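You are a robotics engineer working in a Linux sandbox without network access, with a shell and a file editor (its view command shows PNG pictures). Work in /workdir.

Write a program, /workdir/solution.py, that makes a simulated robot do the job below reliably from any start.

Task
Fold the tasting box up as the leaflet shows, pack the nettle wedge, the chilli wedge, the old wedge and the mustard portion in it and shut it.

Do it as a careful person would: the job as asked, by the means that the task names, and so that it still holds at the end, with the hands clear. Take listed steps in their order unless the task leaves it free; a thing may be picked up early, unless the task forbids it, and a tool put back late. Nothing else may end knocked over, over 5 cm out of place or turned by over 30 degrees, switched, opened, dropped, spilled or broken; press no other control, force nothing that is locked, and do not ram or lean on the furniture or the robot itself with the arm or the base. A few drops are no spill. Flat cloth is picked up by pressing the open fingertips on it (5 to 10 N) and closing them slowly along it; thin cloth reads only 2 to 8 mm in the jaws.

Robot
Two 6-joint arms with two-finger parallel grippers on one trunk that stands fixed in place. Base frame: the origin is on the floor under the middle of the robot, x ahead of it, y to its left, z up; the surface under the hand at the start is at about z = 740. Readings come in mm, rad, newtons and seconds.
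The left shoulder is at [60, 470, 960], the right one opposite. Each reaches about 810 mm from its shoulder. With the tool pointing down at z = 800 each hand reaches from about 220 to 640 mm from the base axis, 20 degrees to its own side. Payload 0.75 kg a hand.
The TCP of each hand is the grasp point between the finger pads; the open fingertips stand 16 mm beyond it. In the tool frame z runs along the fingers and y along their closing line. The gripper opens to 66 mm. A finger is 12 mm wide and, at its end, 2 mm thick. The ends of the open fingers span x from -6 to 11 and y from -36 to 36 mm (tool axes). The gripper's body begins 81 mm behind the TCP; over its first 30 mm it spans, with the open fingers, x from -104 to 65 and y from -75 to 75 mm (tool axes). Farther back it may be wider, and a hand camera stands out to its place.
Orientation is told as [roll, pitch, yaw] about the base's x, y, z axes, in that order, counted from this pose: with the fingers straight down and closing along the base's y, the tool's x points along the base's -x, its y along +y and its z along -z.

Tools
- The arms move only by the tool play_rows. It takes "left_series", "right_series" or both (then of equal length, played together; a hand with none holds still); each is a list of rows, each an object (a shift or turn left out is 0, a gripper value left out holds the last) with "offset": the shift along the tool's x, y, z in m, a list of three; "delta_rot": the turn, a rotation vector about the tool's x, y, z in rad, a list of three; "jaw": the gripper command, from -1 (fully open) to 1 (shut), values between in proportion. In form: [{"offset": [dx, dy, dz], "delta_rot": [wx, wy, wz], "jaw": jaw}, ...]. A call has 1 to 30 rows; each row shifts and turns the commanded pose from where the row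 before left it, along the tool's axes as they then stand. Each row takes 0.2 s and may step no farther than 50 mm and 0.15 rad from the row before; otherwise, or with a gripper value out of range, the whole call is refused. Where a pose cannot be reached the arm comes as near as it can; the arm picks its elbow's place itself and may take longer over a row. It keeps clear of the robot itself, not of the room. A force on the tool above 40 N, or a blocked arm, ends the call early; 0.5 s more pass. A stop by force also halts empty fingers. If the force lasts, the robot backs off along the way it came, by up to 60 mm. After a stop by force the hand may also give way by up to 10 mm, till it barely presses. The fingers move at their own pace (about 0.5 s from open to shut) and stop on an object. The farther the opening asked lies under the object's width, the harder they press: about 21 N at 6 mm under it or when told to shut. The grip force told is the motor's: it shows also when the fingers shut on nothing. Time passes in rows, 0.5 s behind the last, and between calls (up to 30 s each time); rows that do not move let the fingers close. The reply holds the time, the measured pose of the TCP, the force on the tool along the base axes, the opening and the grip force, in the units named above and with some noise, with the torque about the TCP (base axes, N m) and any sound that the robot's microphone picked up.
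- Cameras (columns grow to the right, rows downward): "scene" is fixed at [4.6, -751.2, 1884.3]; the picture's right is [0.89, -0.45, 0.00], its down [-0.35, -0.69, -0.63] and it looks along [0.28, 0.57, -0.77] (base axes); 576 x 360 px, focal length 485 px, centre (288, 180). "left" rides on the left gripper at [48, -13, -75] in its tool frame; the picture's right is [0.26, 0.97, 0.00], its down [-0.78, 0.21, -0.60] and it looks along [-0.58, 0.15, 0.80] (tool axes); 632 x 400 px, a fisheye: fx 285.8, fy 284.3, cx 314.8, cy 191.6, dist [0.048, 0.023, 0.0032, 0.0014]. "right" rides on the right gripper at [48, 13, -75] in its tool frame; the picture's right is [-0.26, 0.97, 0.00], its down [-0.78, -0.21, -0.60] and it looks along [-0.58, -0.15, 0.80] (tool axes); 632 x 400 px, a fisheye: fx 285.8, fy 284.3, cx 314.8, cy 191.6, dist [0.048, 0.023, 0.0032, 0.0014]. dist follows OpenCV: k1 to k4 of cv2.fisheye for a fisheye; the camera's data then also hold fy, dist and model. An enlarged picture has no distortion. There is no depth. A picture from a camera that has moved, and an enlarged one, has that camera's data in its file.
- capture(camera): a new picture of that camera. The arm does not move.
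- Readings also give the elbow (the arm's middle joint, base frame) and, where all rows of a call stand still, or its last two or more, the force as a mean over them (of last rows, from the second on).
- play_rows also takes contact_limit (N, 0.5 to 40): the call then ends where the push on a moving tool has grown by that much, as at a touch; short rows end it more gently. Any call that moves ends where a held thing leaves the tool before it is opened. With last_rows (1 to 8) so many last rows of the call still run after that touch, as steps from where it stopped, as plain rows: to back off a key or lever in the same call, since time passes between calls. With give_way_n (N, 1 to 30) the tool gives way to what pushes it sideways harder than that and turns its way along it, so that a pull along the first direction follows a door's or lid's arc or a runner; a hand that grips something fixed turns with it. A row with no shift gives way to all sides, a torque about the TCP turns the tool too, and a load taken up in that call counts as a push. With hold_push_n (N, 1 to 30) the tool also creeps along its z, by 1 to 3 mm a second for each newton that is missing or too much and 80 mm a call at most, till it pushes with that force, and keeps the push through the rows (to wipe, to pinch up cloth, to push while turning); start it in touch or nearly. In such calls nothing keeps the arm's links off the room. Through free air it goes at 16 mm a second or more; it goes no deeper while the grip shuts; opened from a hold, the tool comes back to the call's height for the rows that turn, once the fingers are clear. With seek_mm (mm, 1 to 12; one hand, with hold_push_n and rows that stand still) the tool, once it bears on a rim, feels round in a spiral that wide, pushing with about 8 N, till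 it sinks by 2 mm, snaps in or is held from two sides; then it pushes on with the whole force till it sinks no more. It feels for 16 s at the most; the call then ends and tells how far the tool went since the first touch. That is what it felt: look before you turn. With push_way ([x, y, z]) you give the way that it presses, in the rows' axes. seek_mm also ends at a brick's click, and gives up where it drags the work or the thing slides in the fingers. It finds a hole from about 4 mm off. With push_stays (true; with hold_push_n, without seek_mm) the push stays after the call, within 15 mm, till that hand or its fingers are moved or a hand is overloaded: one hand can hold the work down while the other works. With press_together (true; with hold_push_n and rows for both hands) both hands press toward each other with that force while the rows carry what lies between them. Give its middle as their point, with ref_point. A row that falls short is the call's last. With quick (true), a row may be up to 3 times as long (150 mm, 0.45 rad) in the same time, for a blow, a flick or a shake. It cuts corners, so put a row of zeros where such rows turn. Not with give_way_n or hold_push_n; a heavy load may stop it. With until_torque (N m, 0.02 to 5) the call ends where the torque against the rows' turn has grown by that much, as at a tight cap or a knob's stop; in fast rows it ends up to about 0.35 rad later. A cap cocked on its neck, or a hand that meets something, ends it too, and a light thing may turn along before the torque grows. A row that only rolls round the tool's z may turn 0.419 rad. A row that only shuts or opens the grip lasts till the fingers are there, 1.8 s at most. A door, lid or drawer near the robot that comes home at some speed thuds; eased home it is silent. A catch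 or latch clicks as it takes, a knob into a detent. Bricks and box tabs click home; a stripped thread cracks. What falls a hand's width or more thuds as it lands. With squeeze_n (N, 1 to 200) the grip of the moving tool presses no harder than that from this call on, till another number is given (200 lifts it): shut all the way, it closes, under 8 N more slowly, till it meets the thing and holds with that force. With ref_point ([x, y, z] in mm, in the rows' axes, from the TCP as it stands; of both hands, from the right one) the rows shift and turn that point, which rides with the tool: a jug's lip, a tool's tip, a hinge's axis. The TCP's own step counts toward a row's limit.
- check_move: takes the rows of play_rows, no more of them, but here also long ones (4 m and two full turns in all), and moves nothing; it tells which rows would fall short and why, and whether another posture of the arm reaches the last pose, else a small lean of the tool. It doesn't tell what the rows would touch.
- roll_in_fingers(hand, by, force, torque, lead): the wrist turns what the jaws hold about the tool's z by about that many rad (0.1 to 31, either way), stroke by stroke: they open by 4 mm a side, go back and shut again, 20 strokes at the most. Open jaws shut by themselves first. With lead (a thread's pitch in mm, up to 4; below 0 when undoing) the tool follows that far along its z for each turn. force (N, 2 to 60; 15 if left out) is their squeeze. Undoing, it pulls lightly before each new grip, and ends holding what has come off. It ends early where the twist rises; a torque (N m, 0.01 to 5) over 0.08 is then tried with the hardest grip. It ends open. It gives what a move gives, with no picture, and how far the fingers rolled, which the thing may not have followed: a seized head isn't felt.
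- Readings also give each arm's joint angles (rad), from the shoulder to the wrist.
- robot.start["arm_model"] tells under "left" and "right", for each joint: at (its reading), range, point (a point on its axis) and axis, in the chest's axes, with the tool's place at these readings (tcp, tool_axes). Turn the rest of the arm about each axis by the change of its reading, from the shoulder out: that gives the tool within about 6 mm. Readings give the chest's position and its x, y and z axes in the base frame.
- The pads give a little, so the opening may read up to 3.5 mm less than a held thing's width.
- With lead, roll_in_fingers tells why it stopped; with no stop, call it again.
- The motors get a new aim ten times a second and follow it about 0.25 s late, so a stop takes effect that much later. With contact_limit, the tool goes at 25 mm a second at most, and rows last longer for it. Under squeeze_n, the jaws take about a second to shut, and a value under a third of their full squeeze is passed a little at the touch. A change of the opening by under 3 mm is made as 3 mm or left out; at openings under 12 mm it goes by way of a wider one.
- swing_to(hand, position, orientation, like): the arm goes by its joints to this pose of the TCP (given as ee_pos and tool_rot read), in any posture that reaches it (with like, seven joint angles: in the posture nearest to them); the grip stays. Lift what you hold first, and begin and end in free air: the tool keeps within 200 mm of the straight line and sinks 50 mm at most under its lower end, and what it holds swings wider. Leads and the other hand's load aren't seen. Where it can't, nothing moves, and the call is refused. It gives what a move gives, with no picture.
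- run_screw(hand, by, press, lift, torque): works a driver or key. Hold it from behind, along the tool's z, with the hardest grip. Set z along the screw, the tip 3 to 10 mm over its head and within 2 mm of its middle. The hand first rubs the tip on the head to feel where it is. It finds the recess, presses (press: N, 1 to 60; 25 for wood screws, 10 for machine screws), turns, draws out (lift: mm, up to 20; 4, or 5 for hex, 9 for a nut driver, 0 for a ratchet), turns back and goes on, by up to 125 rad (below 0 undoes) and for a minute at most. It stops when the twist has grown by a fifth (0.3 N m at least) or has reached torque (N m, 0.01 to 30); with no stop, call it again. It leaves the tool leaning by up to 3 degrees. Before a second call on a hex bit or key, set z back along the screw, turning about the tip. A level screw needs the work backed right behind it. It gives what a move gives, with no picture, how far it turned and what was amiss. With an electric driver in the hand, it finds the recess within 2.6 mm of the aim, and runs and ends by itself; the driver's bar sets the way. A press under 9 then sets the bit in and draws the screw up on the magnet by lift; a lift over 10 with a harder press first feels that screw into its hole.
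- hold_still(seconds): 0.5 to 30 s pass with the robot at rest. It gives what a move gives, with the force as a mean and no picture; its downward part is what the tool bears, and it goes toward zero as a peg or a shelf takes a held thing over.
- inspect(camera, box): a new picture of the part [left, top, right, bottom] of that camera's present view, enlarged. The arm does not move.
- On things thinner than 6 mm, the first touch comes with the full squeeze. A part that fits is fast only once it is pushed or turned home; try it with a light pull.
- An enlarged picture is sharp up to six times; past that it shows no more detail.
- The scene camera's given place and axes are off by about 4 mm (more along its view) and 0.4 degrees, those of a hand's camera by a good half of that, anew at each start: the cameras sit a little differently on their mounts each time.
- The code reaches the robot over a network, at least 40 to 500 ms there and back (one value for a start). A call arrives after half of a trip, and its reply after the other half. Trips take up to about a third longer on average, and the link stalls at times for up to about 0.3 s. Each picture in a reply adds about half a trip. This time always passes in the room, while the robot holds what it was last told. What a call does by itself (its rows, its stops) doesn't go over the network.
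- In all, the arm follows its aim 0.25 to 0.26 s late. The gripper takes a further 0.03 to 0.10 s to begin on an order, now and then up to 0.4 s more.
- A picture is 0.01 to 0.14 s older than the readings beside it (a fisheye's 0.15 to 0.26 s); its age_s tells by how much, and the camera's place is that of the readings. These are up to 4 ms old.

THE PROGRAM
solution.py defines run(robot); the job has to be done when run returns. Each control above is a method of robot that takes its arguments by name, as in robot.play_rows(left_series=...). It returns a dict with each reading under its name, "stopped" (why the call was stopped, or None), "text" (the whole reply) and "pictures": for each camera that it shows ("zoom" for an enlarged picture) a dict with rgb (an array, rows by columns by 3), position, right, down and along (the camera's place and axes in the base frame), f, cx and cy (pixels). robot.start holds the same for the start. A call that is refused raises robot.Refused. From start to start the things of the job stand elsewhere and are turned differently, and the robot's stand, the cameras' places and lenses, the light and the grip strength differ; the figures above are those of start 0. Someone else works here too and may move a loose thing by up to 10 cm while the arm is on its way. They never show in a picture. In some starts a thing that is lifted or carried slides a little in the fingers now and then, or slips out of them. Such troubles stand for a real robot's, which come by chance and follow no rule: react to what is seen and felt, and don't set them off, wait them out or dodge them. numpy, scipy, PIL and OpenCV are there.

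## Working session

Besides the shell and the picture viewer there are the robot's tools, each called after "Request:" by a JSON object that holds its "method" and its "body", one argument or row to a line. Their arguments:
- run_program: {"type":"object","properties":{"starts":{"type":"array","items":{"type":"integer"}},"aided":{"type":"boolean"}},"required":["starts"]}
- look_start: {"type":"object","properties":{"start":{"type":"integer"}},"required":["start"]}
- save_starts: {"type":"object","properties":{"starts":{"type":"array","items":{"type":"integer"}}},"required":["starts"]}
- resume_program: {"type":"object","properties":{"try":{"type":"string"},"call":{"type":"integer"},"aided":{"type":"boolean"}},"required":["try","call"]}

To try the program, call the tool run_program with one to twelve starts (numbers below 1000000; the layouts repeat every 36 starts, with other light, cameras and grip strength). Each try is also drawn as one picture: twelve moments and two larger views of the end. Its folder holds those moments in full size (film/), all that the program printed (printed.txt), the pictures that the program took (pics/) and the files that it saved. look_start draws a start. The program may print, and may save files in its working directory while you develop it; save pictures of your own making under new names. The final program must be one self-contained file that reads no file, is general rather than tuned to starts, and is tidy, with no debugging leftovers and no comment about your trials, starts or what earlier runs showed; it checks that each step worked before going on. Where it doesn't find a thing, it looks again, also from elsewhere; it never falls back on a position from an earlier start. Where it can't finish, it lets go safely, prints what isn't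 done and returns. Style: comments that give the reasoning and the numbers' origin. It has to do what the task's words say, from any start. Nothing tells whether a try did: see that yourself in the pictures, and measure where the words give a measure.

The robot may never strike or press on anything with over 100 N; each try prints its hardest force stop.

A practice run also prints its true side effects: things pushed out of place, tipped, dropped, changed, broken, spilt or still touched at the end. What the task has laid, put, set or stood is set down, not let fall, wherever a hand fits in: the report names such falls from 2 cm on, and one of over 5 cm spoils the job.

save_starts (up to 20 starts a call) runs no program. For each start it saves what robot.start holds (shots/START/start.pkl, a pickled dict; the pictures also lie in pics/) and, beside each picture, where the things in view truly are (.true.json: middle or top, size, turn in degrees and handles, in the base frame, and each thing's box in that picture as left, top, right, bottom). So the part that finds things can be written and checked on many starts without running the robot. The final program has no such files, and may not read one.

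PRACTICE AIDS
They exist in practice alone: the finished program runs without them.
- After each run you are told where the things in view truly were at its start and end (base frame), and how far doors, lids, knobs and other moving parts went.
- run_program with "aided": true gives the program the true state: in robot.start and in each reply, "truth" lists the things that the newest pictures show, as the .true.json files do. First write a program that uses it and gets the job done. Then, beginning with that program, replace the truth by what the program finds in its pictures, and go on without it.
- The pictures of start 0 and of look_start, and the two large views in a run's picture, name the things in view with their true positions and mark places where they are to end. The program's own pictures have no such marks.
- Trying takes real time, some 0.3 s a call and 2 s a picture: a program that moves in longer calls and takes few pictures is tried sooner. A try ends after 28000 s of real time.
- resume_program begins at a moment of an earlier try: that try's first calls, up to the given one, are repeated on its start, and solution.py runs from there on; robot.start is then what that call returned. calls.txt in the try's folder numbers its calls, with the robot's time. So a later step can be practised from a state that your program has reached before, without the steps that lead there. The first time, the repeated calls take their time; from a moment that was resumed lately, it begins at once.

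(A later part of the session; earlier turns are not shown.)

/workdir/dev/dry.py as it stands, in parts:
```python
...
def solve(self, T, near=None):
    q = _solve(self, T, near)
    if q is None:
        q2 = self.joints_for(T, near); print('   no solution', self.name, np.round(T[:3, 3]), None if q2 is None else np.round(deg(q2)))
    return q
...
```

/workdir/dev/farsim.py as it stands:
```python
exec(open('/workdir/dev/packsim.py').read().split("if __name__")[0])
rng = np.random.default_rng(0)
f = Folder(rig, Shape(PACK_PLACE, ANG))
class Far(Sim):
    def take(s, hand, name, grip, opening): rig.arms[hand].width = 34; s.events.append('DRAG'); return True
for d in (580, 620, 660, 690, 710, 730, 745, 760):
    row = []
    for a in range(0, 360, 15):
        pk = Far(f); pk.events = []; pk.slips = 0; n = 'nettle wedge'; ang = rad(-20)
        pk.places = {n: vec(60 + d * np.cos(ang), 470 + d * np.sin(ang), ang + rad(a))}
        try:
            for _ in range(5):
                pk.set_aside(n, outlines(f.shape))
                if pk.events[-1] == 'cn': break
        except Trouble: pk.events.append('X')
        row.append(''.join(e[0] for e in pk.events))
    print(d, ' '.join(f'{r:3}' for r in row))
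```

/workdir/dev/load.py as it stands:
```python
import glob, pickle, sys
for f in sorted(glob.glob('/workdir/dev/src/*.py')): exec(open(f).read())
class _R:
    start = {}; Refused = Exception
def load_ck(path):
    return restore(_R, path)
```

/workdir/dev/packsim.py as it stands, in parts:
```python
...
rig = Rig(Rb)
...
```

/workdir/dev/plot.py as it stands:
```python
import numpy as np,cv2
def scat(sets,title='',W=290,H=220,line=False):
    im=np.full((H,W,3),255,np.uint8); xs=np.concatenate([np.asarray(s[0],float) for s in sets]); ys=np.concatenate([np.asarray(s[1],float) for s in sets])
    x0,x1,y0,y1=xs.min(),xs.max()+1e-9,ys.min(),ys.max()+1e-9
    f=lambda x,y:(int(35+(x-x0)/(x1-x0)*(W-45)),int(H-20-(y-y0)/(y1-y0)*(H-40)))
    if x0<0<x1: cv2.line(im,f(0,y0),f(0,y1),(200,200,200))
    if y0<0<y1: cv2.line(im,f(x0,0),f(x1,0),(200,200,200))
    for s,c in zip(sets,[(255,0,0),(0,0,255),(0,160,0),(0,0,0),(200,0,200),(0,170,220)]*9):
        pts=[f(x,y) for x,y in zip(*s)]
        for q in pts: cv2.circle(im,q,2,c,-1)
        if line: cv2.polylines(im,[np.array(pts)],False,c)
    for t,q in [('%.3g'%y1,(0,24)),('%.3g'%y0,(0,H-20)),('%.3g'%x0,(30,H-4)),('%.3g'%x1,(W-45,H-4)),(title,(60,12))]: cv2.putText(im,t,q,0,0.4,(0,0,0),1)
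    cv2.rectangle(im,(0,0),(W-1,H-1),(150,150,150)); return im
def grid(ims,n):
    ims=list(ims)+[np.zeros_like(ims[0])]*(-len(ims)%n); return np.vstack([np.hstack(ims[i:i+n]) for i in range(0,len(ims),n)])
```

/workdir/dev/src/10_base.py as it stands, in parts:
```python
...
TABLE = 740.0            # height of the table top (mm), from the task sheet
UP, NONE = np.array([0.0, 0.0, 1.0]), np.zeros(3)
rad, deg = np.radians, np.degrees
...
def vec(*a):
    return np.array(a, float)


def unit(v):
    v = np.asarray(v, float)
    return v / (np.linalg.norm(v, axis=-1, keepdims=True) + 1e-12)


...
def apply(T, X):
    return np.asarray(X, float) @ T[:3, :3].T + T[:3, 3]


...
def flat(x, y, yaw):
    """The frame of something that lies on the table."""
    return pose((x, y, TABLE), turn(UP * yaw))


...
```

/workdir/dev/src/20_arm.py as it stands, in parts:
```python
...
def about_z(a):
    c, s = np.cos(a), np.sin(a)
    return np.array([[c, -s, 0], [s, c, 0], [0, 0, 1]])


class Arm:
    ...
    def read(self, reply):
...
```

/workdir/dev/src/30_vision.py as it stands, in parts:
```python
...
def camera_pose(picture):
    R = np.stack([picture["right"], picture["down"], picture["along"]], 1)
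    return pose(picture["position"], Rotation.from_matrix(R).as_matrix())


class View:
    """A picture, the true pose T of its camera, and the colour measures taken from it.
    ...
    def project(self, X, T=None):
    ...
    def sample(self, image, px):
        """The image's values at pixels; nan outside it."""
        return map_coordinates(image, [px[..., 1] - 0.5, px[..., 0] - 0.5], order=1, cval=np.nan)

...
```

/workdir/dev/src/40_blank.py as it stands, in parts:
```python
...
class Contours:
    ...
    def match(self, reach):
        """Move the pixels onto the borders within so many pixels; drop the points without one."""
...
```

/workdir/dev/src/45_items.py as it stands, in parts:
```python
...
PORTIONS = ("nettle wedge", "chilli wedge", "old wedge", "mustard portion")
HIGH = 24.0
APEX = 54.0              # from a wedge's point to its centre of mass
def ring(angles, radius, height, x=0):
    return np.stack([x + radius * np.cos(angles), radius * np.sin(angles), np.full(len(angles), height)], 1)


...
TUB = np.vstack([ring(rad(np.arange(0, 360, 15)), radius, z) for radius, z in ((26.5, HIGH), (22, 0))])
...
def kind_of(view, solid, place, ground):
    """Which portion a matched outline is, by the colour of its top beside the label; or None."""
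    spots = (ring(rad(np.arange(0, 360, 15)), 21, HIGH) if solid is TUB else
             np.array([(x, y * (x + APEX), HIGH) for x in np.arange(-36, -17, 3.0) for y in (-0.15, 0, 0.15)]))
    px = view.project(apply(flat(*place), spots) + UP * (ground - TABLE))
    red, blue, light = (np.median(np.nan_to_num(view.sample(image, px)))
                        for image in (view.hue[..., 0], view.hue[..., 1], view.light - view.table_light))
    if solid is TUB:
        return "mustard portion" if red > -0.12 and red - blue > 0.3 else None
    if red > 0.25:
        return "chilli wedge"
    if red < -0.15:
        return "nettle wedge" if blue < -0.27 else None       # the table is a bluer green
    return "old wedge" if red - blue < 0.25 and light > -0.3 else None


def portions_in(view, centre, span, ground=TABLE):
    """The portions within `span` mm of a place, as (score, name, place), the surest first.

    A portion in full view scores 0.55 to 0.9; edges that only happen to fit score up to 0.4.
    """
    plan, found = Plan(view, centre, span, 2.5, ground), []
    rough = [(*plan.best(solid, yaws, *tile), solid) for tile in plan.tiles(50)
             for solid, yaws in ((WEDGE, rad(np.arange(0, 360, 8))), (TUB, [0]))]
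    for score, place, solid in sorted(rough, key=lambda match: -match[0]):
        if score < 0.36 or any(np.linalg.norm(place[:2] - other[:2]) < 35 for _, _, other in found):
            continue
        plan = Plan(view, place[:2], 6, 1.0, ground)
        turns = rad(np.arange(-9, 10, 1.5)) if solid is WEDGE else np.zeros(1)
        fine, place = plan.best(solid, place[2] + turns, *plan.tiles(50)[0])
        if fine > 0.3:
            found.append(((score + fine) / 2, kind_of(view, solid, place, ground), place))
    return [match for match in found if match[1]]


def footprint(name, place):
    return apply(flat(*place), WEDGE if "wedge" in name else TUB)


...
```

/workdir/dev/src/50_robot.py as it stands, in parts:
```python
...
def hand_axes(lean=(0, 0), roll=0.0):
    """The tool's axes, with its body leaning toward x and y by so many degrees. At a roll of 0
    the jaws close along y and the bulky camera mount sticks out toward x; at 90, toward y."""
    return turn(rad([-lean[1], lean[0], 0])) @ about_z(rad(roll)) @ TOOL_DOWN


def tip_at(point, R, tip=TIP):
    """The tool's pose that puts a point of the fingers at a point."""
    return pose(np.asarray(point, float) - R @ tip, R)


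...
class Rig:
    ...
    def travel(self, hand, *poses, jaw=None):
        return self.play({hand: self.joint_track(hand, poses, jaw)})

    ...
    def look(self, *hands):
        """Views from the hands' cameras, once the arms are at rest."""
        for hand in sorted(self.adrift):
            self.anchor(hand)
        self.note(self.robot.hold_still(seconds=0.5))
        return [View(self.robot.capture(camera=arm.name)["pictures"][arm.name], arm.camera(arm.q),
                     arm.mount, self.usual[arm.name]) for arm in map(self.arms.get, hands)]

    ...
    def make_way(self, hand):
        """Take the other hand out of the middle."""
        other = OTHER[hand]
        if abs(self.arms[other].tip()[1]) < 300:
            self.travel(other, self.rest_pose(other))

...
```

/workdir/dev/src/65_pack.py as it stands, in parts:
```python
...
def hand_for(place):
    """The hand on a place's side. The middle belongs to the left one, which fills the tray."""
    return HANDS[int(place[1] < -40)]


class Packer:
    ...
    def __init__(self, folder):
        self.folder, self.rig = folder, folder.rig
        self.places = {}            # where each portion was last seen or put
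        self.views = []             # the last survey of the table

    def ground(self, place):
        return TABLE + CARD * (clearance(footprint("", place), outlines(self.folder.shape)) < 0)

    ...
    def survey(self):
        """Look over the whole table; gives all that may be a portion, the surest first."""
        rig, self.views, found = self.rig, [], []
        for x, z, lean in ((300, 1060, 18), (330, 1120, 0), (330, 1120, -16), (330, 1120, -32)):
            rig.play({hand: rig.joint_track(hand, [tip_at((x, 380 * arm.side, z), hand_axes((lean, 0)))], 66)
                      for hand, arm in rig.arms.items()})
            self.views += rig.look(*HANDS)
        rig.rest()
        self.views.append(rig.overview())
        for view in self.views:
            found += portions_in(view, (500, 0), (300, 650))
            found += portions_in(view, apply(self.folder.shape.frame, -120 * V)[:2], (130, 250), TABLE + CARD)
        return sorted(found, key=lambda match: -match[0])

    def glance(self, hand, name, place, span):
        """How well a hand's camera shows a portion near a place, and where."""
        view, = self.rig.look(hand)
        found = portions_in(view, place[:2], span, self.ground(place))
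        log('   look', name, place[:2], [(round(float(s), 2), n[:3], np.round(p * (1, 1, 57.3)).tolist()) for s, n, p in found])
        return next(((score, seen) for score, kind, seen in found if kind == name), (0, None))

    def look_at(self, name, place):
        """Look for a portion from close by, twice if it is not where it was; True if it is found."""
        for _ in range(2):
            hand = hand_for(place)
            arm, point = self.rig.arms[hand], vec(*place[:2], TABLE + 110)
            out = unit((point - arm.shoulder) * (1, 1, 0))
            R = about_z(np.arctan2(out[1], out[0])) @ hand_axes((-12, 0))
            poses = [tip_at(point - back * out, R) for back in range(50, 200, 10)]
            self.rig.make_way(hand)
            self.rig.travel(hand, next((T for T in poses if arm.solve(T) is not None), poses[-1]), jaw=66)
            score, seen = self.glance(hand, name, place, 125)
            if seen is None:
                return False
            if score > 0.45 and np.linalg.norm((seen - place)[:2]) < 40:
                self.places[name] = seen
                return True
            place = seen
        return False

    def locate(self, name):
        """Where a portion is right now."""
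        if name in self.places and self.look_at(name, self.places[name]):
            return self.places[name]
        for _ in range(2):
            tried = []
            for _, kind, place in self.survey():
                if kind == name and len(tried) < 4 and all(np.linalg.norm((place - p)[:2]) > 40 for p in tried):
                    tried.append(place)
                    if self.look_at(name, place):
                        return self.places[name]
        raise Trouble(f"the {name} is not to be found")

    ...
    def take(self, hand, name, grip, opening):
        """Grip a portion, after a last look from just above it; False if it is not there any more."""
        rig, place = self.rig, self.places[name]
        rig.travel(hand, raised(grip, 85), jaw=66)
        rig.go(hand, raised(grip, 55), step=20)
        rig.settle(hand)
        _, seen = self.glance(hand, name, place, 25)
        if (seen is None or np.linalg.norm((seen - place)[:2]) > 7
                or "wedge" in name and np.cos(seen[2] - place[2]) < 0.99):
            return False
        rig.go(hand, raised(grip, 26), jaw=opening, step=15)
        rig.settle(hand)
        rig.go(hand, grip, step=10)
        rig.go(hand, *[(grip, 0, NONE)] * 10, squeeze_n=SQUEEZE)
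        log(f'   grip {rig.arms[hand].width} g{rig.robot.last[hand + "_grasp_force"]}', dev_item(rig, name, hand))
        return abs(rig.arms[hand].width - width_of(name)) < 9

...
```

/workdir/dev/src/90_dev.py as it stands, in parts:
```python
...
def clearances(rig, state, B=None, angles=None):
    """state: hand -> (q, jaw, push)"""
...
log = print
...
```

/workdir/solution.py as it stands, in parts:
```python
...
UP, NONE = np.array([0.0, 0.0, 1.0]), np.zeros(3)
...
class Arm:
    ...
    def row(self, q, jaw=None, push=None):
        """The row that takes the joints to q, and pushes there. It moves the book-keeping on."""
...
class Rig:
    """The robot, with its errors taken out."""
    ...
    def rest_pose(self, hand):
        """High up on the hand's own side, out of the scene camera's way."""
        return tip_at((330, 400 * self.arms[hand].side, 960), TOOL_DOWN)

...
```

View /tmp/a.png

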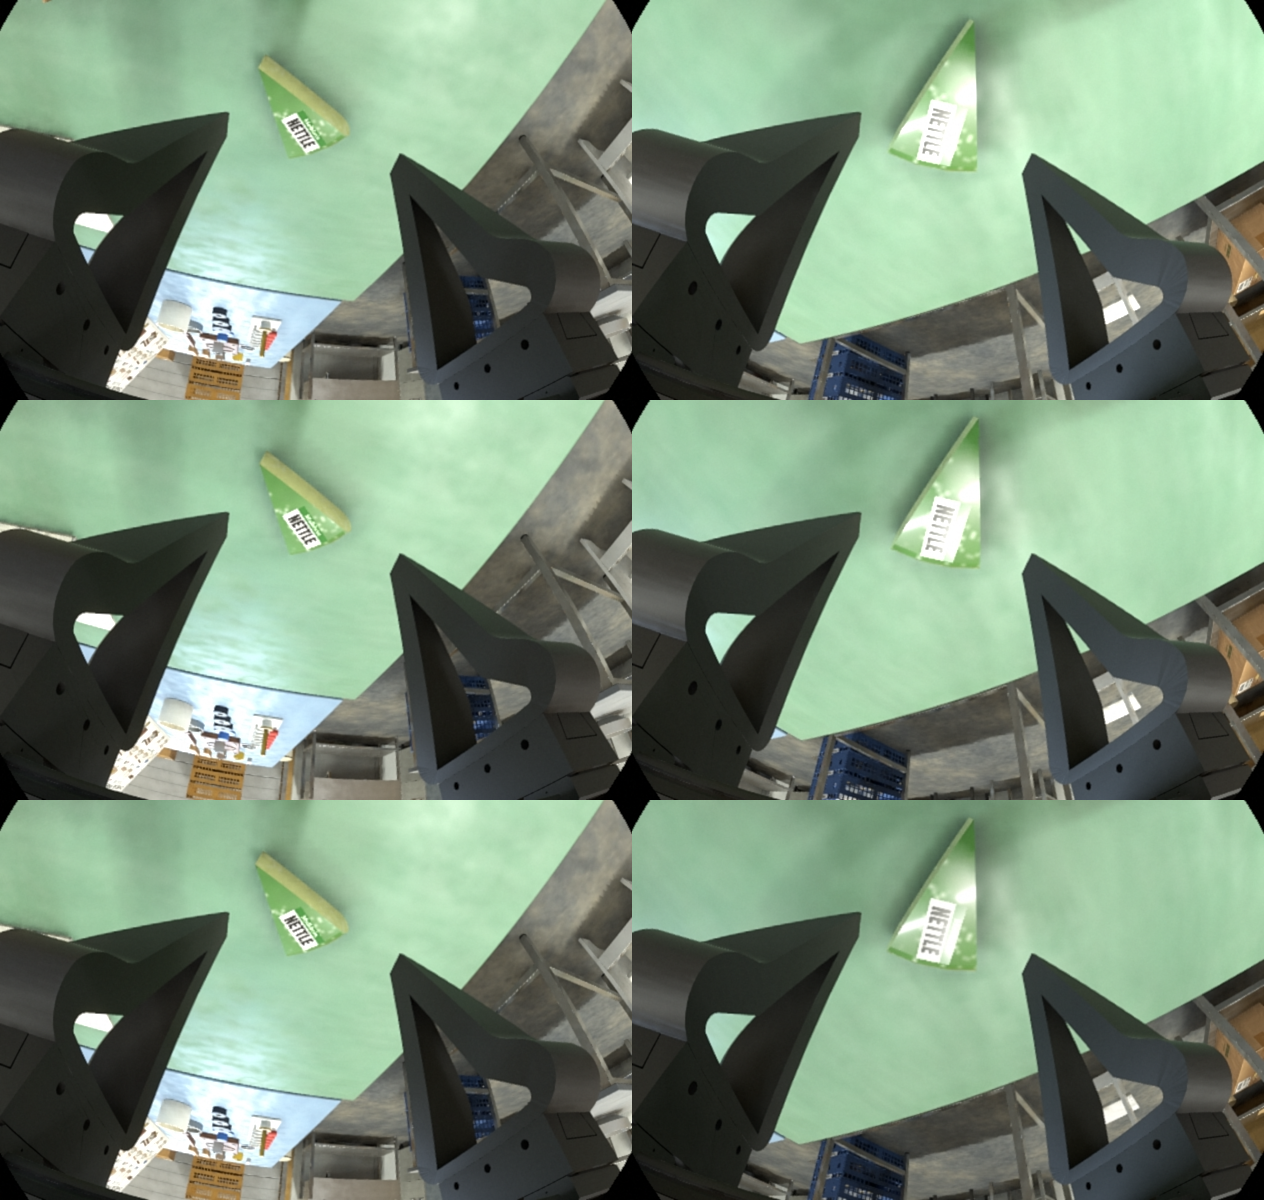

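```bash
cd /workdir; cat > /tmp/t1.py <<'EOF'
exec(open('/workdir/dev/load.py').read())
import json
from PIL import Image
def pic(path):
    p = json.load(open(path + '.json')); p['rgb'] = np.array(Image.open(path + '.png').convert('RGB')); return p
d='/workdir/runs/115_start112/pics/'
p0=pic(d+'000_left'); v0=View(p0,camera_pose(p0)); usual=(v0.cast,v0.table_light)
_kind=kind_of
def kind_of(view, solid, place, ground):
    spots = (ring(rad(np.arange(0, 360, 15)), 21, HIGH) if solid is TUB else
             np.array([(x, y * (x + APEX), HIGH) for x in np.arange(-36, -17, 3.0) for y in (-0.15, 0, 0.15)]))
    px = view.project(apply(flat(*place), spots) + UP * (ground - TABLE))
    print('   ', np.round(place,1), [np.round(np.percentile(np.nan_to_num(view.sample(image, px)),[10,50,90]),2) for image in (view.hue[..., 0], view.hue[..., 1], view.light - view.table_light)], _kind(view, solid, place, ground))
    return _kind(view, solid, place, ground) or 'none'
for n in ['534_left','540_left','549_left','555_left','565_left','570_left','584_left','599_left','616_left']:
    p=pic(d+n); v=View(p,camera_pose(p),None,usual)
    print(n,[(round(float(s),2),k,np.round(q*(1,1,57.3))) for s,k,q in portions_in(v,(512,455),30)])
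EOF
python3 /tmp/t1.py; ls dev dev/exp | head -100; ls shots | wc -l
```

```text
    [518.5 460.    0.7] [array([-0.4, -0.4, -0.4]), array([-0.6, -0.5, -0.5]), array([-0.3, -0.3, -0.2])] nettle wedge
    [539.  424.    0.1] [array([-0.3, -0.3, -0.3]), array([-0.2, -0.2, -0.2]), array([0. , 0.1, 0.1])] None
534_left [(0.61, 'nettle wedge', array([518., 460.,  42.])), (0.41, 'none', array([539., 424.,   3.]))]
    [520.5 460.5   0.7] [array([-0.3, -0.2, -0.1]), array([-0.4, -0.3, -0.1]), array([-0.4, -0.1,  0.2])] None
540_left [(0.49, 'none', array([520., 460.,  42.]))]
    [519.5 460.    0.7] [array([-0.4, -0.4, -0.4]), array([-0.6, -0.5, -0.5]), array([-0.3, -0.3, -0.2])] nettle wedge
    [540.  424.    0.1] [array([-0.3, -0.3, -0.3]), array([-0.2, -0.2, -0.2]), array([0. , 0.1, 0.1])] None
549_left [(0.62, 'nettle wedge', array([520., 460.,  40.])), (0.41, 'none', array([540., 424.,   5.]))]
    [521.  460.    0.7] [array([-0.3, -0.2, -0.1]), array([-0.4, -0.3, -0.2]), array([-0.4, -0.1,  0.2])] None
555_left [(0.49, 'none', array([521., 460.,  40.]))]
    [519.5 460.    0.7] [array([-0.4, -0.4, -0.4]), array([-0.6, -0.5, -0.5]), array([-0.3, -0.3, -0.2])] nettle wedge
    [543.  425.    0.1] [array([-0.3, -0.3, -0.3]), array([-0.2, -0.2, -0.2]), array([0. , 0.1, 0.1])] None
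565_left [(0.62, 'nettle wedge', array([520., 460.,  40.])), (0.41, 'none', array([543., 425.,   3.]))]
    [520.  460.    0.7] [array([-0.3, -0.2, -0.2]), array([-0.4, -0.3, -0.2]), array([-0.4, -0.1,  0.1])] nettle wedge
570_left [(0.49, 'nettle wedge', array([520., 460.,  42.]))]
    [521.  460.    0.7] [array([-0.4, -0.2, -0.1]), array([-0.5, -0.3, -0.2]), array([-0.5, -0.1,  0.2])] nettle wedge
584_left [(0.48, 'nettle wedge', array([521., 460.,  40.]))]
    [521.  460.    0.7] [array([-0.3, -0.2, -0.1]), array([-0.5, -0.3, -0.2]), array([-0.5, -0.1,  0.2])] None
599_left [(0.48, 'none', array([521., 460.,  40.]))]
    [520.5 462.5   0.7] [array([-0.3, -0.2, -0.1]), array([-0.4, -0.2, -0.1]), array([-0.3, -0. ,  0.2])] None
616_left [(0.5, 'none', array([520., 462.,  42.]))]
dev:
alltruth.pkl
build.sh
cal1.py
cal2.py
cal3.py
cal4.pkl
cal4.py
cal77.py
cal85.py
cal98.py
cast85.py
cmd1.py
cmd2.py
col1.py
col2.py
dry.py
exp
farsim.py
final.py
fit1.py
geom.py
gripviews.pkl
it0.py
it1.py
it2.py
k1.py
kin0.py
lag1.py
lag2.py
lag3.py
leaf.py
lib0.py
list_starts.py
load.py
look84.py
m0.png
m1.png
m2.png
old
p.sh
packsim.py
plot.py
rect0.py
seeview.py
servo1.py
servo2.py
snaps.py
src
t1.py
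t2.py
t98.py
top.py
v.png
v1.png
v2.png
v73.png
vis0.py
which

dev/exp:
d1.py
d2.py
d3.py
e1.py
e10.py
e11.py
e12.py
e13.py
e14.py
e15.py
e16.py
e17.py
e18.py
e19.py
e2.py
e20.py
e21.py
e22.py
e23.py
e24.py
e25.py
e26.py
e27.py
e28.py
e29.py
e3.py
e30.py
e31.py
e32.py
e33.py
e34.py
e35.py
e36.py
e37.py
e38.py
e39.py
e4.py
e40.py
e41.py
58
```

```bash
cd /workdir; cat > dev/inside.py <<'EOF'
"""python3 dev/inside.py RUN : montage of the tray, as the left camera saw it last before the lid was raised"""
import glob, json, sys, re
import numpy as np
from PIL import Image, ImageDraw
dirs = sorted(glob.glob(f'/workdir/runs/{sys.argv[1]}_start*'), key=lambda d: int(d.split('start')[1]))
W = Image.new('RGB', (420 * 4, 330 * ((len(dirs) + 3) // 4)))
for k, d in enumerate(dirs):
    files = sorted(glob.glob(d + '/pics/*_left.png'), key=lambda f: int(f.split('/')[-1].split('_')[0]))
    pos = [json.load(open(f[:-3] + 'json'))['position'] for f in files]
    last = np.array(pos[-1])
    same = [i for i in range(len(files) - 6, len(files)) if np.linalg.norm(np.array(pos[i]) - last) < 40]
    i = same[-3] if len(same) >= 3 else same[0]
    im = Image.open(files[i]).convert('RGB').crop((130, 0, 500, 290)).resize((420, 330), Image.LANCZOS)
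    ImageDraw.Draw(im).text((4, 4), d.split('/')[-1] + ' ' + files[i].split('/')[-1], fill=(255, 0, 0))
    W.paste(im, (k % 4 * 420, k // 4 * 330))
W.save('/tmp/inside.png')
EOF
python3 dev/inside.py 115
```

```text
(no output)
```

View /tmp/inside.png

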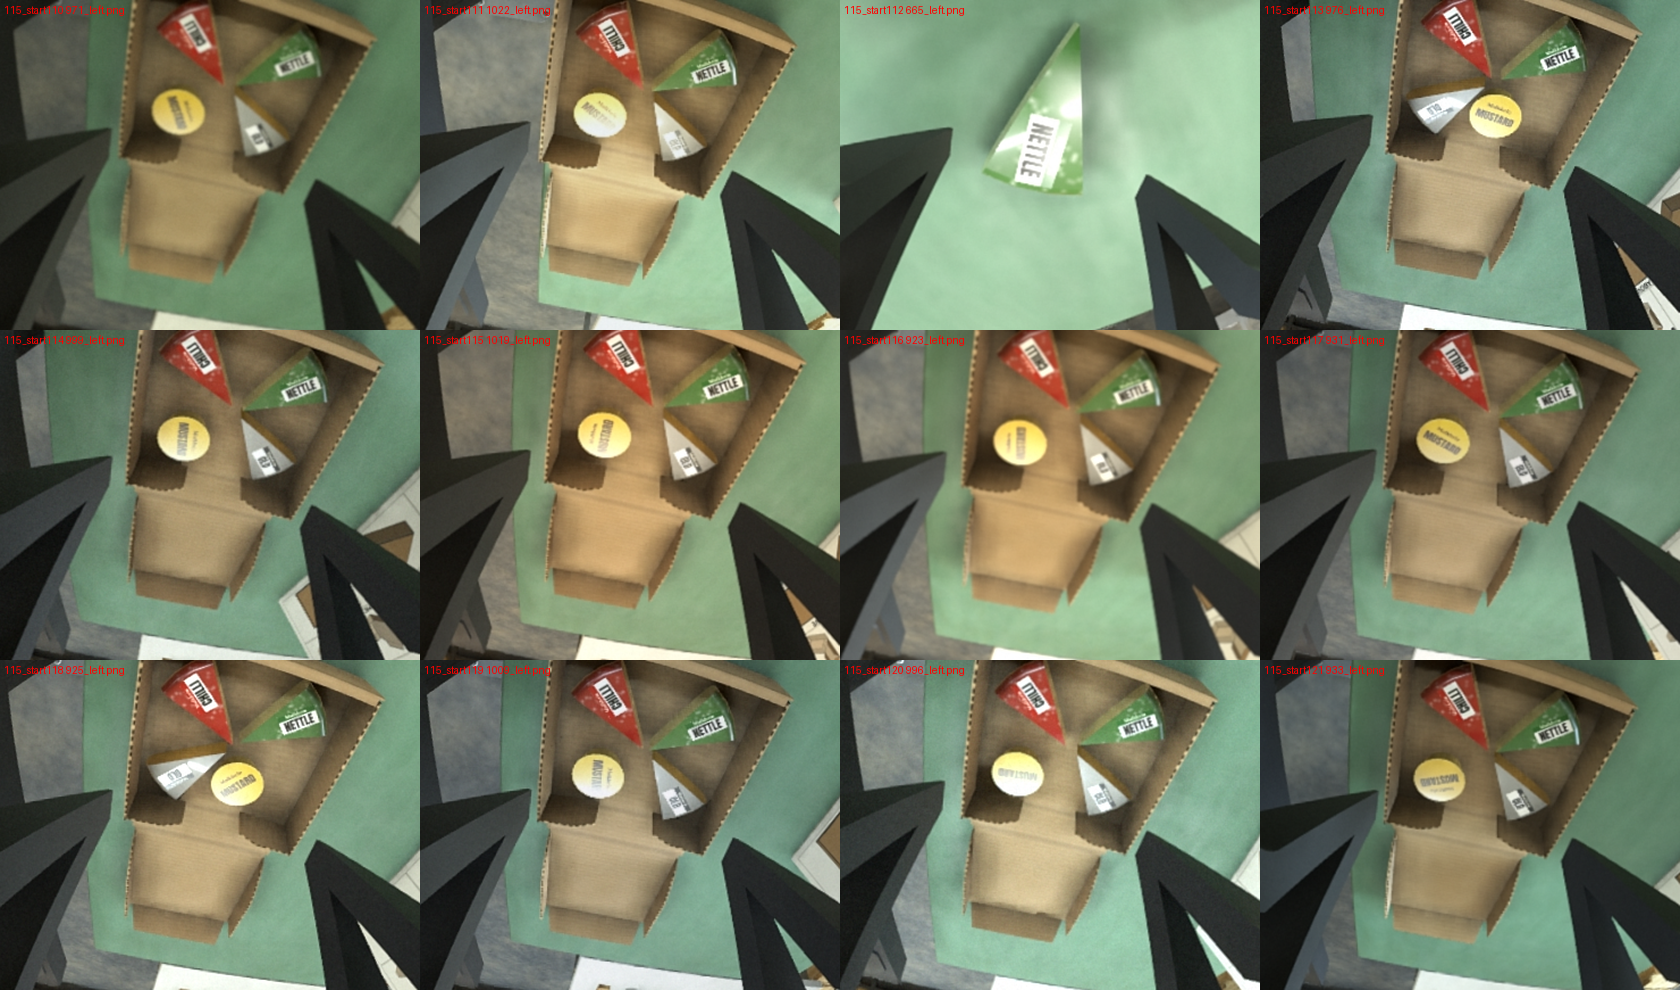

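```bash
cd /workdir; python3 - <<'EOF'
p='dev/src/45_items.py'
s=open(p).read()
def rep(a,b):
    global s
    assert s.count(a)==1,(s.count(a),a)
    s=s.replace(a,b)
rep('''    """Which portion a matched outline is, by the colour of its top beside the label; or None."""
''','''    """Which portion a matched outline is, by the colour of its top beside the label. Where that is
    unclear, it is only a "wedge" or a "portion"."""
''')
rep('red - blue > 0.3 else None','red - blue > 0.3 else "portion"')
rep('''"nettle wedge" if blue < -0.27 else None       # the table is a bluer green''','''"nettle wedge" if blue < -0.27 else "wedge"       # the table is a bluer green''')
rep('light > -0.3 else None','light > -0.3 else "wedge"')
rep('    return [match for match in found if match[1]]\n','    return found\n')
rep('''def footprint(name, place):''','''def same_place(name, a, b):
    """Whether two places of a portion agree to 7 mm and 8 degrees, which the open jaws allow for."""
    return np.linalg.norm((a - b)[:2]) < 7 and ("wedge" not in name or np.cos(a[2] - b[2]) > 0.99)


def footprint(name, place):''')
open(p,'w').write(s)

p='dev/src/65_pack.py'
s=open(p).read()
rep('''        self.views = []             # the last survey of the table
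''','''        self.views = []             # the last survey of the table
        self.doubted = {name: [] for name in PORTIONS}      # places that a last look did not confirm
''')
rep("        return sorted(found, key=lambda match: -match[0])","        return sorted((match for match in found if match[1] in PORTIONS), key=lambda match: -match[0])")
old=s[s.index("    def glance("):s.index("    def locate(")]
new='''    def glance(self, hand, name, place, span):
        """How well a hand's camera shows a portion near a place, and where. Glare on its wrapping
        can hide its colour, so its outline is enough if that lies just where it is expected."""
        view, = self.rig.look(hand)
        found = portions_in(view, place[:2], span, self.ground(place))
        log('   look', name, place[:2], [(round(float(s), 2), n[:3], np.round(p * (1, 1, 57.3)).tolist()) for s, n, p in found])
        return next(((score, seen) for score, kind, seen in found
                     if kind == name or kind in name and same_place(name, seen, place)), (0, None))

    def look_at(self, name, place):
        """Look for a portion from close by, from up to three sides; True if it is found."""
        for skew in rad([0, 40, -40]):
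            hand = hand_for(place)
            arm, point = self.rig.arms[hand], vec(*place[:2], TABLE + 110)
            out = about_z(skew) @ unit((point - arm.shoulder) * (1, 1, 0))
            R = about_z(np.arctan2(out[1], out[0])) @ hand_axes((-12, 0))
            poses = [T for T in (tip_at(point - back * out, R) for back in range(50, 200, 10)) if arm.solve(T) is not None]
            if not poses:
                continue
            self.rig.make_way(hand)
            self.rig.travel(hand, poses[0], jaw=66)
            score, seen = self.glance(hand, name, place, 125)
            if score > 0.45 and np.linalg.norm((seen - place)[:2]) < 40:
                self.places[name] = seen
                return True
            if seen is not None:
                place = seen
        return False

'''
s=s.replace(old,new)
rep('''        if (seen is None or np.linalg.norm((seen - place)[:2]) > 7
                or "wedge" in name and np.cos(seen[2] - place[2]) < 0.99):
            return False
''','''        if seen is None or not same_place(name, seen, place):
            # If it keeps being found in this very place, it is only hard to see from here.
            self.doubted[name].append(place)
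            if sum(same_place(name, place, other) for other in self.doubted[name]) < 3:
                return False
''')
open(p,'w').write(s)
EOF
cat dev/src/90_dev.py | sed -n 1,159p; cat dev/exp/whole.py; cat dev/build.sh; grep -n "portions_in\|look_at\|glance" dev/packsim.py dev/farsim.py dev/dry.py
```

```text
# ======================= DEV ONLY =======================
import pickle, json, os
np.set_printoptions(precision=1, suppress=True, linewidth=220)
class Tap:
    def __init__(s, robot): s._r = robot; s.n = 0; s.last = robot.start; s.start = robot.start; s.Refused = robot.Refused; s.truth = {}; s.log = []; s.verbose = False
    def __getattr__(s, name):
        f = getattr(s._r, name)
        def call(**k):
            s.n += 1
            r = f(**k)
            if 'left_ee_pos' in r: s.last = r
            for t in r.get('truth') or []: s.truth[t['name'].replace('tasting box ', '')] = dict(t, n=s.n)
            snd = [l for l in r['text'].split('\n') if 'sound' in l.lower() or 'heard' in l.lower() or 'click' in l.lower()]
            if snd or r['stopped']: print('   call', s.n, name, snd, r['stopped'])
            if 'out of reach' in r['text']: print('   call', s.n, [l for l in r['text'].split('\n') if 'truth' not in l and 'joint' not in l][:12], {a: b for a, b in k.items()} if s.verbose else '')
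            return r
        return call
def checkpoint(obj, name, **extra):
    rig = getattr(obj, 'rig', obj); tap = rig.robot; rig.robot = None
    import sys, types; m = types.ModuleType(__name__); m.__dict__.update(globals()); sys.modules[__name__] = m
    pk = getattr(obj, 'packer', None); keep = pk and pk.views
    if pk: pk.views = []
    pickle.dump((obj, tap.n, extra), open(f'ck_{name}.pkl', 'wb')); rig.robot = tap
    if pk: pk.views = keep
    print(f'CHECKPOINT {name} call {tap.n}')
def restore(robot, path):
    class U(pickle.Unpickler):
        def find_class(s, m, n): return globals()[n] if n in globals() and 'numpy' not in m else super().find_class(m, n)
    obj, n, extra = U(open(path, 'rb')).load(); rig = getattr(obj, 'rig', obj); rig.robot = Tap(robot); rig.robot.n = n; rig.mute = False; rig.adrift = getattr(rig, 'adrift', set()); rig.usual = getattr(rig, 'usual', dict.fromkeys(('left', 'right', 'scene'), (vec(0.05, 0), np.log(120))))
    for a in rig.arms.values():
        if not hasattr(a, 'strain'): a.strain = np.zeros(6)
        if not hasattr(a, 'bias'): a.bias = np.zeros(6)
        if not hasattr(a, 'push'): a.push = np.zeros(3)
    return obj, extra
SHORT = {'right side': 'nS', 'left side': 'fS', 'right front ear': 'nFE', 'left front ear': 'fFE', 'right back ear': 'nBE', 'left back ear': 'fBE', 'front wall': 'FW', 'wall top': 'WT', 'inner wall': 'IW', 'back wall': 'BW', 'lid': 'LID', 'right lid wing': 'nW', 'left lid wing': 'fW', 'lid flap': 'FL'}
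def tr(rig):
    t = rig.robot.truth; b = t.get('tasting box')
    return (f"box {b['centre']} {(b['yaw'])%360-180:.0f} t{b['tilt']} " if b else '') + ' '.join(f"{v}={t[k]['now']:.0f}" + ('' if t[k]['n'] == rig.robot.n else '?') for k, v in SHORT.items() if k in t and abs(t[k]['now']) > 0.5)
def snap(rig, name, B, lo=(-170, -200, 0), hi=(170, 230, 130)):
    pts = apply(B, [(a, b, c) for a in (lo[0], hi[0]) for b in (lo[1], hi[1]) for c in (lo[2], hi[2])])
    v = rig.overview(pts); im = np.clip(v.rgb[..., ::-1], 0, 255).astype('u1').copy()
    cv2.putText(im, name, (4, 16), 0, 0.55, (0, 255, 255), 1); cv2.imwrite(f'snap_{rig.robot.n:04d}.png', im)
    return v
def st(rig, hand, B, tag=''):
    a = rig.arms[hand]; Bi = inverse(B)
    print(tag, hand[0], 'aim', apply(Bi, apply(a.tool(a.aim), TIP)), 'tip', apply(Bi, a.tip()), 'w', a.width, 'F', B[:3, :3].T @ a.force, tr(rig))
TRUE = {'right side': 'near side', 'left side': 'far side', 'right front ear': 'near front ear', 'left front ear': 'far front ear', 'right back ear': 'near back ear', 'left back ear': 'far back ear', 'front wall': 'front', 'wall top': 'top', 'inner wall': 'inner', 'back wall': 'back', 'lid': 'lid', 'right lid wing': 'near wing', 'left lid wing': 'far wing', 'lid flap': 'flap'}
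def true_angles(rig):
    t = rig.robot.truth; return {v: t[k]['now'] for k, v in TRUE.items() if k in t}
def hand_boxes(jaw):
    b = [('rail', (-22, -75, -98), (22, 75, -73)), ('mount', (-118, -25, -138), (-25, 25, -95)), ('cam', (20, -30, -97), (65, 30, -70)), ('wrist', (-35, -40, -230), (35, 40, -98))]
    for s in (1, -1):
        for z0, z1 in ((8, 16), (-2, 8), (-15, -2), (-30, -15), (-45, -30), (-73, -45)):
            f = min(1, (16 - (0.6 * z0 + 0.4 * z1)) / 73); y = sorted((s * jaw / 2, s * (jaw / 2 + 2 + 25 * f)))
            b.append(('finger' if z1 > -40 else 'fbase', (-4 - 26 * f, y[0], z0), (10 + 20 * f, y[1], z1)))
    return [n for n, _, _ in b], np.array([l for _, l, _ in b], float), np.array([h for _, _, h in b], float)
_G = np.array([(a, b, c) for a in np.linspace(0, 1, 5) for b in np.linspace(0, 1, 5) for c in np.linspace(0, 1, 5) if sum(x in (0, 1) for x in (a, b, c)) >= 2])
def hand_points(jaw):
    n, lo, hi = hand_boxes(jaw); return np.repeat(n, len(_G)), (lo[:, None] + (hi - lo)[:, None] * _G).reshape(-1, 3)
def to_hand(T, jaw, P):
    n, lo, hi = hand_boxes(jaw); Q = apply(inverse(T), P)[:, None]; d = np.maximum(lo - Q, Q - hi)
    return n, np.linalg.norm(np.maximum(d, 0), axis=2) + np.minimum(d.max(2), 0)
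def panel_points(B, angles):
    M = folded(angles); names, P = [], []
    for k, p in PANELS.items():
        c = p.corners + UP * 1.4
        if abs((M[k][2, 2]) - 1) < 1e-3 and abs(M[k][2, 3]) < 1: continue
        e = np.vstack([np.linspace(a, b, int(np.linalg.norm(b - a) / 6) + 2) for a, b in zip(c, np.roll(c, -1, 0))])
        e = np.vstack([e] + [c.mean(0) + (e[::2] - c.mean(0)) * f for f in (0.75, 0.5, 0.25)])
        P.append(apply(B @ M[k], e)); names += [k] * len(e)
    return np.array(names), (np.vstack(P) if P else np.zeros((0, 3)))
def clearances(rig, state, B=None, angles=None):
    """state: hand -> (q, jaw, push)"""
    out = {}; T = {h: rig.arms[h].tool(state[h][0]) for h in HANDS}
    def put_(k, d): out[k] = min(out.get(k, 999), d)
    for h, o in (HANDS, HANDS[::-1]):
        n, P = hand_points(state[h][1]); P = apply(T[h], P)
        m, d = to_hand(T[o], state[o][1], P); i, j = np.unravel_index(d.argmin(), d.shape); put_(f'{h[0]}.{n[i]}-{o[0]}.{m[j]}', d.min())
        body = n != 'finger'; i = P[body, 2].argmin(); put_(f'{h[0]}.{n[body][i]}-table', P[body, 2].min() - TABLE)
        a = rig.arms[h]; C = apply(a.nominal(state[h][0] + sum(a.loads(state[h][0], state[h][2]))), hand_points(state[h][1])[1])
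        put_(f'{h[0]}-platform', np.maximum(C[:, 0] - 180, C[:, 2] - 840).min())
        d = (590 + 0.577 * (P[:, 2] - TABLE) - P[:, 0]) * 0.866 + 999 * (np.abs(P[:, 1]) > 340); put_(f'{h[0]}.{n[d.argmin()]}-leaflet', d.min())
        q = state[h][0]; m = deg(np.minimum(q - Q_MIN, Q_MAX - q)); put_(f'{h[0]}-q{m.argmin() + 1}', m.min()); put_(f'{h[0]}-singular', abs(deg(q[4])))
        put_(f'{h[0]}-reach', 606 - np.linalg.norm(a.links(state[h][0])[1] - a.shoulder))
        if angles:
            pn, PP = panel_points(B, angles)
            if len(PP):
                m, d = to_hand(T[h], state[h][1], PP); d = d[:, [k != 'finger' for k in m]]; m = [k for k in m if k != 'finger']
                i, j = np.unravel_index(d.argmin(), d.shape); put_(f'{h[0]}.{m[j]}-{pn[i]}', d.min())
    return out
WORST = {}
_play = Rig.play
def _checked(self, tracks, **options):
    if getattr(self, 'watch', True) and isinstance(self.robot, Tap):
        worst = {}; st_ = {h: (a.aim, a.width if a.jaw is None else a.jaw, a.push) for h, a in self.arms.items()}
        B = truthB(self) if 'tasting box' in self.robot.truth else None; ang = true_angles(self) if B is not None else None
        if B is None: B, ang = getattr(self, 'devB', None), getattr(self, 'devang', None)
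        for i in range(max(len(t) for t in tracks.values())):
            for h, t in tracks.items():
                s = t[min(i, len(t) - 1)]; st_[h] = (s[0], st_[h][1] if s[1] is None else s[1], s[2] if len(s) > 2 and s[2] is not None else np.zeros(3))
            for k, d in clearances(self, st_, B, ang).items(): worst[k] = min(worst.get(k, 999), d)
        for k, d in worst.items(): WORST[k] = min(WORST.get(k, 999), d)
        bad = {k: round(d) for k, d in worst.items() if d < (3 if 'finger' in k else 4 if '-q' in k or 'sing' in k else 10)}
        if bad and not getattr(self, 'mute', False) and bad != getattr(self, 'lastbad', None): print('   !! call', self.robot.n + 1, bad)
        self.lastbad = bad
    return _play(self, tracks, **options)
Rig.play = _checked
def shot(rig, hand, name=''):
    im = rig.robot.capture(camera=hand)['pictures'][hand]['rgb'][..., ::-1].copy()
    cv2.putText(im, name, (4, 16), 0, 0.55, (0, 255, 255), 1); cv2.imwrite(f'snap_{rig.robot.n:04d}.png', im)
import traceback, sys
def guarded(f):
    def g(robot):
        try: f(robot)
        except Exception as e: print('EXC', repr(e), [(x.name, x.lineno) for x in traceback.extract_tb(sys.exc_info()[2])][1:])
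    return g
def quiet(f):
    """prints go to log.txt, so that the tool's reply stays short"""
    def g(robot):
        out = sys.stdout; sys.stdout = open('log.txt', 'w', buffering=1)
        try: guarded(f)(robot)
        finally: sys.stdout = out
        print(open('log.txt').read()[-200:].split('\n', 1)[-1])
    return g
log = print
def short(k): return {v: SHORT[t] for t, v in TRUE.items()}.get(k, k)
def dev_seen(f, views, shape, ranges):
    rig = f.rig; t = true_angles(rig); n = rig.robot.n
    print(f'SEE {n} {shape.values([])} n{shape.support}', ' '.join(f"{short(k)}={a:.0f}" + (f"({t[k]:.0f})" if k in t else '') for k, a in shape.angles.items() if k not in f.fixed), tr(rig)[:32] if t else '')
    pickle.dump(dict(views=[(v.lens, v.T, cv2.imencode('.png', np.clip(v.raw, 0, 255).astype('u1'))[1]) for v in views], before=(f.shape.place, f.shape.angles), after=(shape.place, shape.angles), ranges=ranges, fixed=list(f.fixed), truth=t), open(f'see_{n:04d}.pkl', 'wb'))
def dev_note(f, hand, F, tag):
    rig = f.rig; a, b = f.finger(hand, F, -1), f.finger(hand, F, 1); t = rig.robot.truth
    ch = ' '.join(f"{v}={t[k]['now']:.0f}" for k, v in SHORT.items() if k in t and t[k]['n'] == rig.robot.n and abs(t[k]['now'] - f.angle(TRUE[k])) > 2.5 and (not getattr(f, 'only', None) or v in f.only))
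    print(f"  {tag}: in({a[0]:.1f},{a[2]:.1f}) out({b[0]:.1f},{b[2]:.1f}) g{rig.robot.last.get(hand + '_grasp_force', 0):.0f} F{F[:3, :3].T @ felt(rig.arms[hand])} {ch}" + (f" TILT{t['tasting box']['tilt']}" if t.get('tasting box', {}).get('tilt', 0) > 1 else ''))
def felt(a):
    J = np.stack([a.loads(a.q, d)[1] for d in np.eye(3)], 1)
    w = STIFFNESS / STIFFNESS.max()
    return np.linalg.lstsq(J * w[:, None] ** 0.5, (a.aim + a.strain - a.q) * w ** 0.5, rcond=None)[0]
_vinit = View.__init__
def _vi(self, picture, T, mount=None, usual=None): _vinit(self, picture, T, mount, usual); self.raw = picture['rgb']
View.__init__ = _vi
def truthB(rig):
    b = rig.robot.truth['tasting box']; return flat(b['centre'][0], b['centre'][1], rad(b['yaw'] - 180))
def dev_item(rig, name, hand):
    t = rig.robot.truth.get(name)
    if not t: return ''
    return f"tip {rig.arms[hand].tip()} true {t['centre']} y{t['yaw']} t{t['tilt']}" + ('' if t['n'] == rig.robot.n else '?')
def dev_lid(box, tag):
    rig = box.rig; F = box.shape.frame; b = rig.robot.truth.get('tasting box', {'centre': [], 'tilt': ''})
    print(' ', tag, 'L', box.finger('left', F)[1:], rig.arms['left'].force[1:], 'R', *[box.finger('right', F @ crease(NONE, V), k)[::2] for k in (1, -1)], rig.arms['right'].force[1:], 'box', b['centre'][:2], b['tilt'],
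          ' '.join(f"{SHORT[k]}={t['now']:.0f}" + ('' if t['n'] == rig.robot.n else '?') for k, t in rig.robot.truth.items() if k in ('lid', 'back wall', 'lid flap')))
_aread = Arm.read
def _ar(self, reply): _aread(self, reply); self.force = np.array(reply[self.name + "_wrist_force"])
Arm.read = _ar
def dev_true(rig, name):
    t = rig.robot.truth.get({v: k for k, v in TRUE.items()}[name])
    return f"{short(name)}[{t['now']}{'' if t['n'] == rig.robot.n else '?'}]" if t else short(name)
_run = run
Rig.watch = False
def run(robot):
    tap = Tap(robot)
    try: _run(tap)
    finally:
        class R: robot = tap
        r = tap.capture(camera='scene'); print('END', r.get('time_s'), tap.n, tr(R))
#!/bin/bash
cd /workdir; cat dev/src/*.py $1 > solution.py; echo 'run = quiet(run)' >> solution.py; python3 -m py_compile solution.py
```

```bash
cd /workdir; cat > /tmp/t2.py <<'EOF'
exec(open('/workdir/dev/load.py').read())
import json, glob
from PIL import Image
def pic(path):
    p = json.load(open(path + '.json')); p['rgb'] = np.array(Image.open(path + '.png').convert('RGB')); return p
d='/workdir/runs/115_start112/pics/'
p0=pic(d+'000_left'); v0=View(p0,camera_pose(p0)); usual=(v0.cast,v0.table_light)
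for n in ['540_left','555_left','599_left','616_left']:
    p=pic(d+n); v=View(p,camera_pose(p),None,usual); place=vec(519.5,460,rad(41)); name='nettle wedge'
    found=portions_in(v,place[:2],25)
    print(n, next(((round(float(s),2),k,np.round(q)) for s,k,q in found if k==name or k in name and same_place(name,q,place)),None))
start=pickle.load(open(sorted(glob.glob('/workdir/shots/*/start.pkl'))[0],'rb'))
class R: pass
R.start=start
rig=Rig(R)
for place in [(350,20),(390,240),(315,165),(300,385),(480,520),(700,-453),(677,-387),(640,-240),(760,400),(260,-330),(500,600)]:
    place=vec(*place,0); hand=hand_for(place); arm=rig.arms[hand]; point=vec(*place[:2],TABLE+110); row=[]
    for skew in rad([0,40,-40]):
        out = about_z(skew) @ unit((point - arm.shoulder) * (1, 1, 0))
        Rr = about_z(np.arctan2(out[1], out[0])) @ hand_axes((-12, 0))
        poses = [(b,T) for b in range(50,200,10) for T in [tip_at(point - b * out, Rr)] if arm.solve(T) is not None]
        if not poses: row.append(None); continue
        st_={h:(a.solve(rig.rest_pose(h)),66,NONE) for h,a in rig.arms.items()}; st_[hand]=(arm.solve(poses[0][1]),66,NONE)
        c=clearances(rig,st_); row.append((poses[0][0],{k:round(v) for k,v in c.items() if v<25}))
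    print(place[:2],row)
EOF
python3 /tmp/t2.py; python3 dev/final.py; cp solution.py dev/old/final_116.py; find runs/115_* -name pics -not -path '*112*' | xargs rm -rf
```

```text
540_left (0.49, 'nettle wedge', array([521., 460.,   1.]))
555_left (0.49, 'wedge', array([521., 460.,   1.]))
599_left (0.49, 'wedge', array([521., 460.,   1.]))
616_left (0.49, 'nettle wedge', array([520., 460.,   1.]))
[350.  20.] [(50, {}), (50, {}), (50, {})]
[390. 240.] [(50, {}), (50, {}), (50, {})]
[315. 165.] [(50, {}), (50, {}), (50, {})]
[300. 385.] [(50, {'l-q3': 24}), (50, {}), (50, {})]
[480. 520.] [(50, {}), (50, {}), (50, {})]
[ 700. -453.] [(50, {'r-q2': 25}), (50, {'r-q2': 17, 'r-reach': 25}), (50, {'r.rail-leaflet': 20, 'r-q2': 17, 'r-reach': 25})]
[ 677. -387.] [(50, {}), (50, {'r-q2': 23}), (50, {'r.finger-leaflet': -6, 'r-q2': 23})]
[ 640. -240.] [(50, {}), (50, {'r.finger-leaflet': 2, 'r-q2': 22}), (50, {'r-q2': 22})]
[760. 400.] [(70, {'l.rail-leaflet': 16, 'l-q2': 9, 'l-reach': 6}), (120, {'l.finger-leaflet': -29, 'l-q2': 11, 'l-reach': 9}), (120, {'l-q2': 11, 'l-reach': 9})]
[ 260. -330.] [(50, {'r-platform': 14, 'r-q3': 22}), (50, {}), (50, {'r-platform': 18})]
[500. 600.] [(50, {}), (50, {}), (50, {})]
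undefined set()
unused defs set() unused names set() set()
unused attrs set()
2152 lines; longest 123 []
```

```bash
cd /workdir; cat dev/leaf.py | head -30; python3 - <<'EOF'
import pickle
t=pickle.load(open('/workdir/dev/alltruth.pkl','rb'))
print(type(t), len(t))
k=list(t)[0]; print(k, list(t[k])[:30] if hasattr(t[k],'__iter__') else t[k])
EOF
```

```text
exec(open('/workdir/dev/load.py').read()); exec(open('/workdir/dev/plot.py').read())
ims=[]; T=pickle.load(open('alltruth.pkl','rb'))
for n in range(36):
    s=pickle.load(open(f'/workdir/shots/{n}/start.pkl','rb')); p=s['pictures']['scene']; v=View(p,camera_pose(p))
    x,y=np.meshgrid(np.arange(900,140,-5.),np.arange(700,-700,-5.),indexing='ij'); X=np.stack([x,y,x*0+740],-1); px=v.project(X).astype('f4')
    im=cv2.remap(p['rgb'][...,::-1].copy(),px[...,0],px[...,1],cv2.INTER_LINEAR)
    for k in PORTIONS:
        c=T[n][k]['centre']; cv2.circle(im,(int((700-c[1])/5),int((900-c[0])/5)),8,(0,0,255))
    for xx in (300,600,700): cv2.line(im,(90,(900-xx)//5),(190,(900-xx)//5),(255,0,0))
    cv2.putText(im,str(n),(2,14),0,0.5,(0,255,255),1); ims.append(im)
cv2.imwrite('v.png',grid(ims,6))
<class 'dict'> 36
0 ['tasting box', 'nettle wedge', 'tasting box inside', 'chilli wedge', 'old wedge', 'mustard portion', 'tasting box right lid wing', 'tasting box lid', 'tasting box right back ear', 'tasting box back wall', 'tasting box front wall', 'tasting box wall top', 'tasting box left front ear', 'tasting box inner wall', 'tasting box left side', 'tasting box lid flap']
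```

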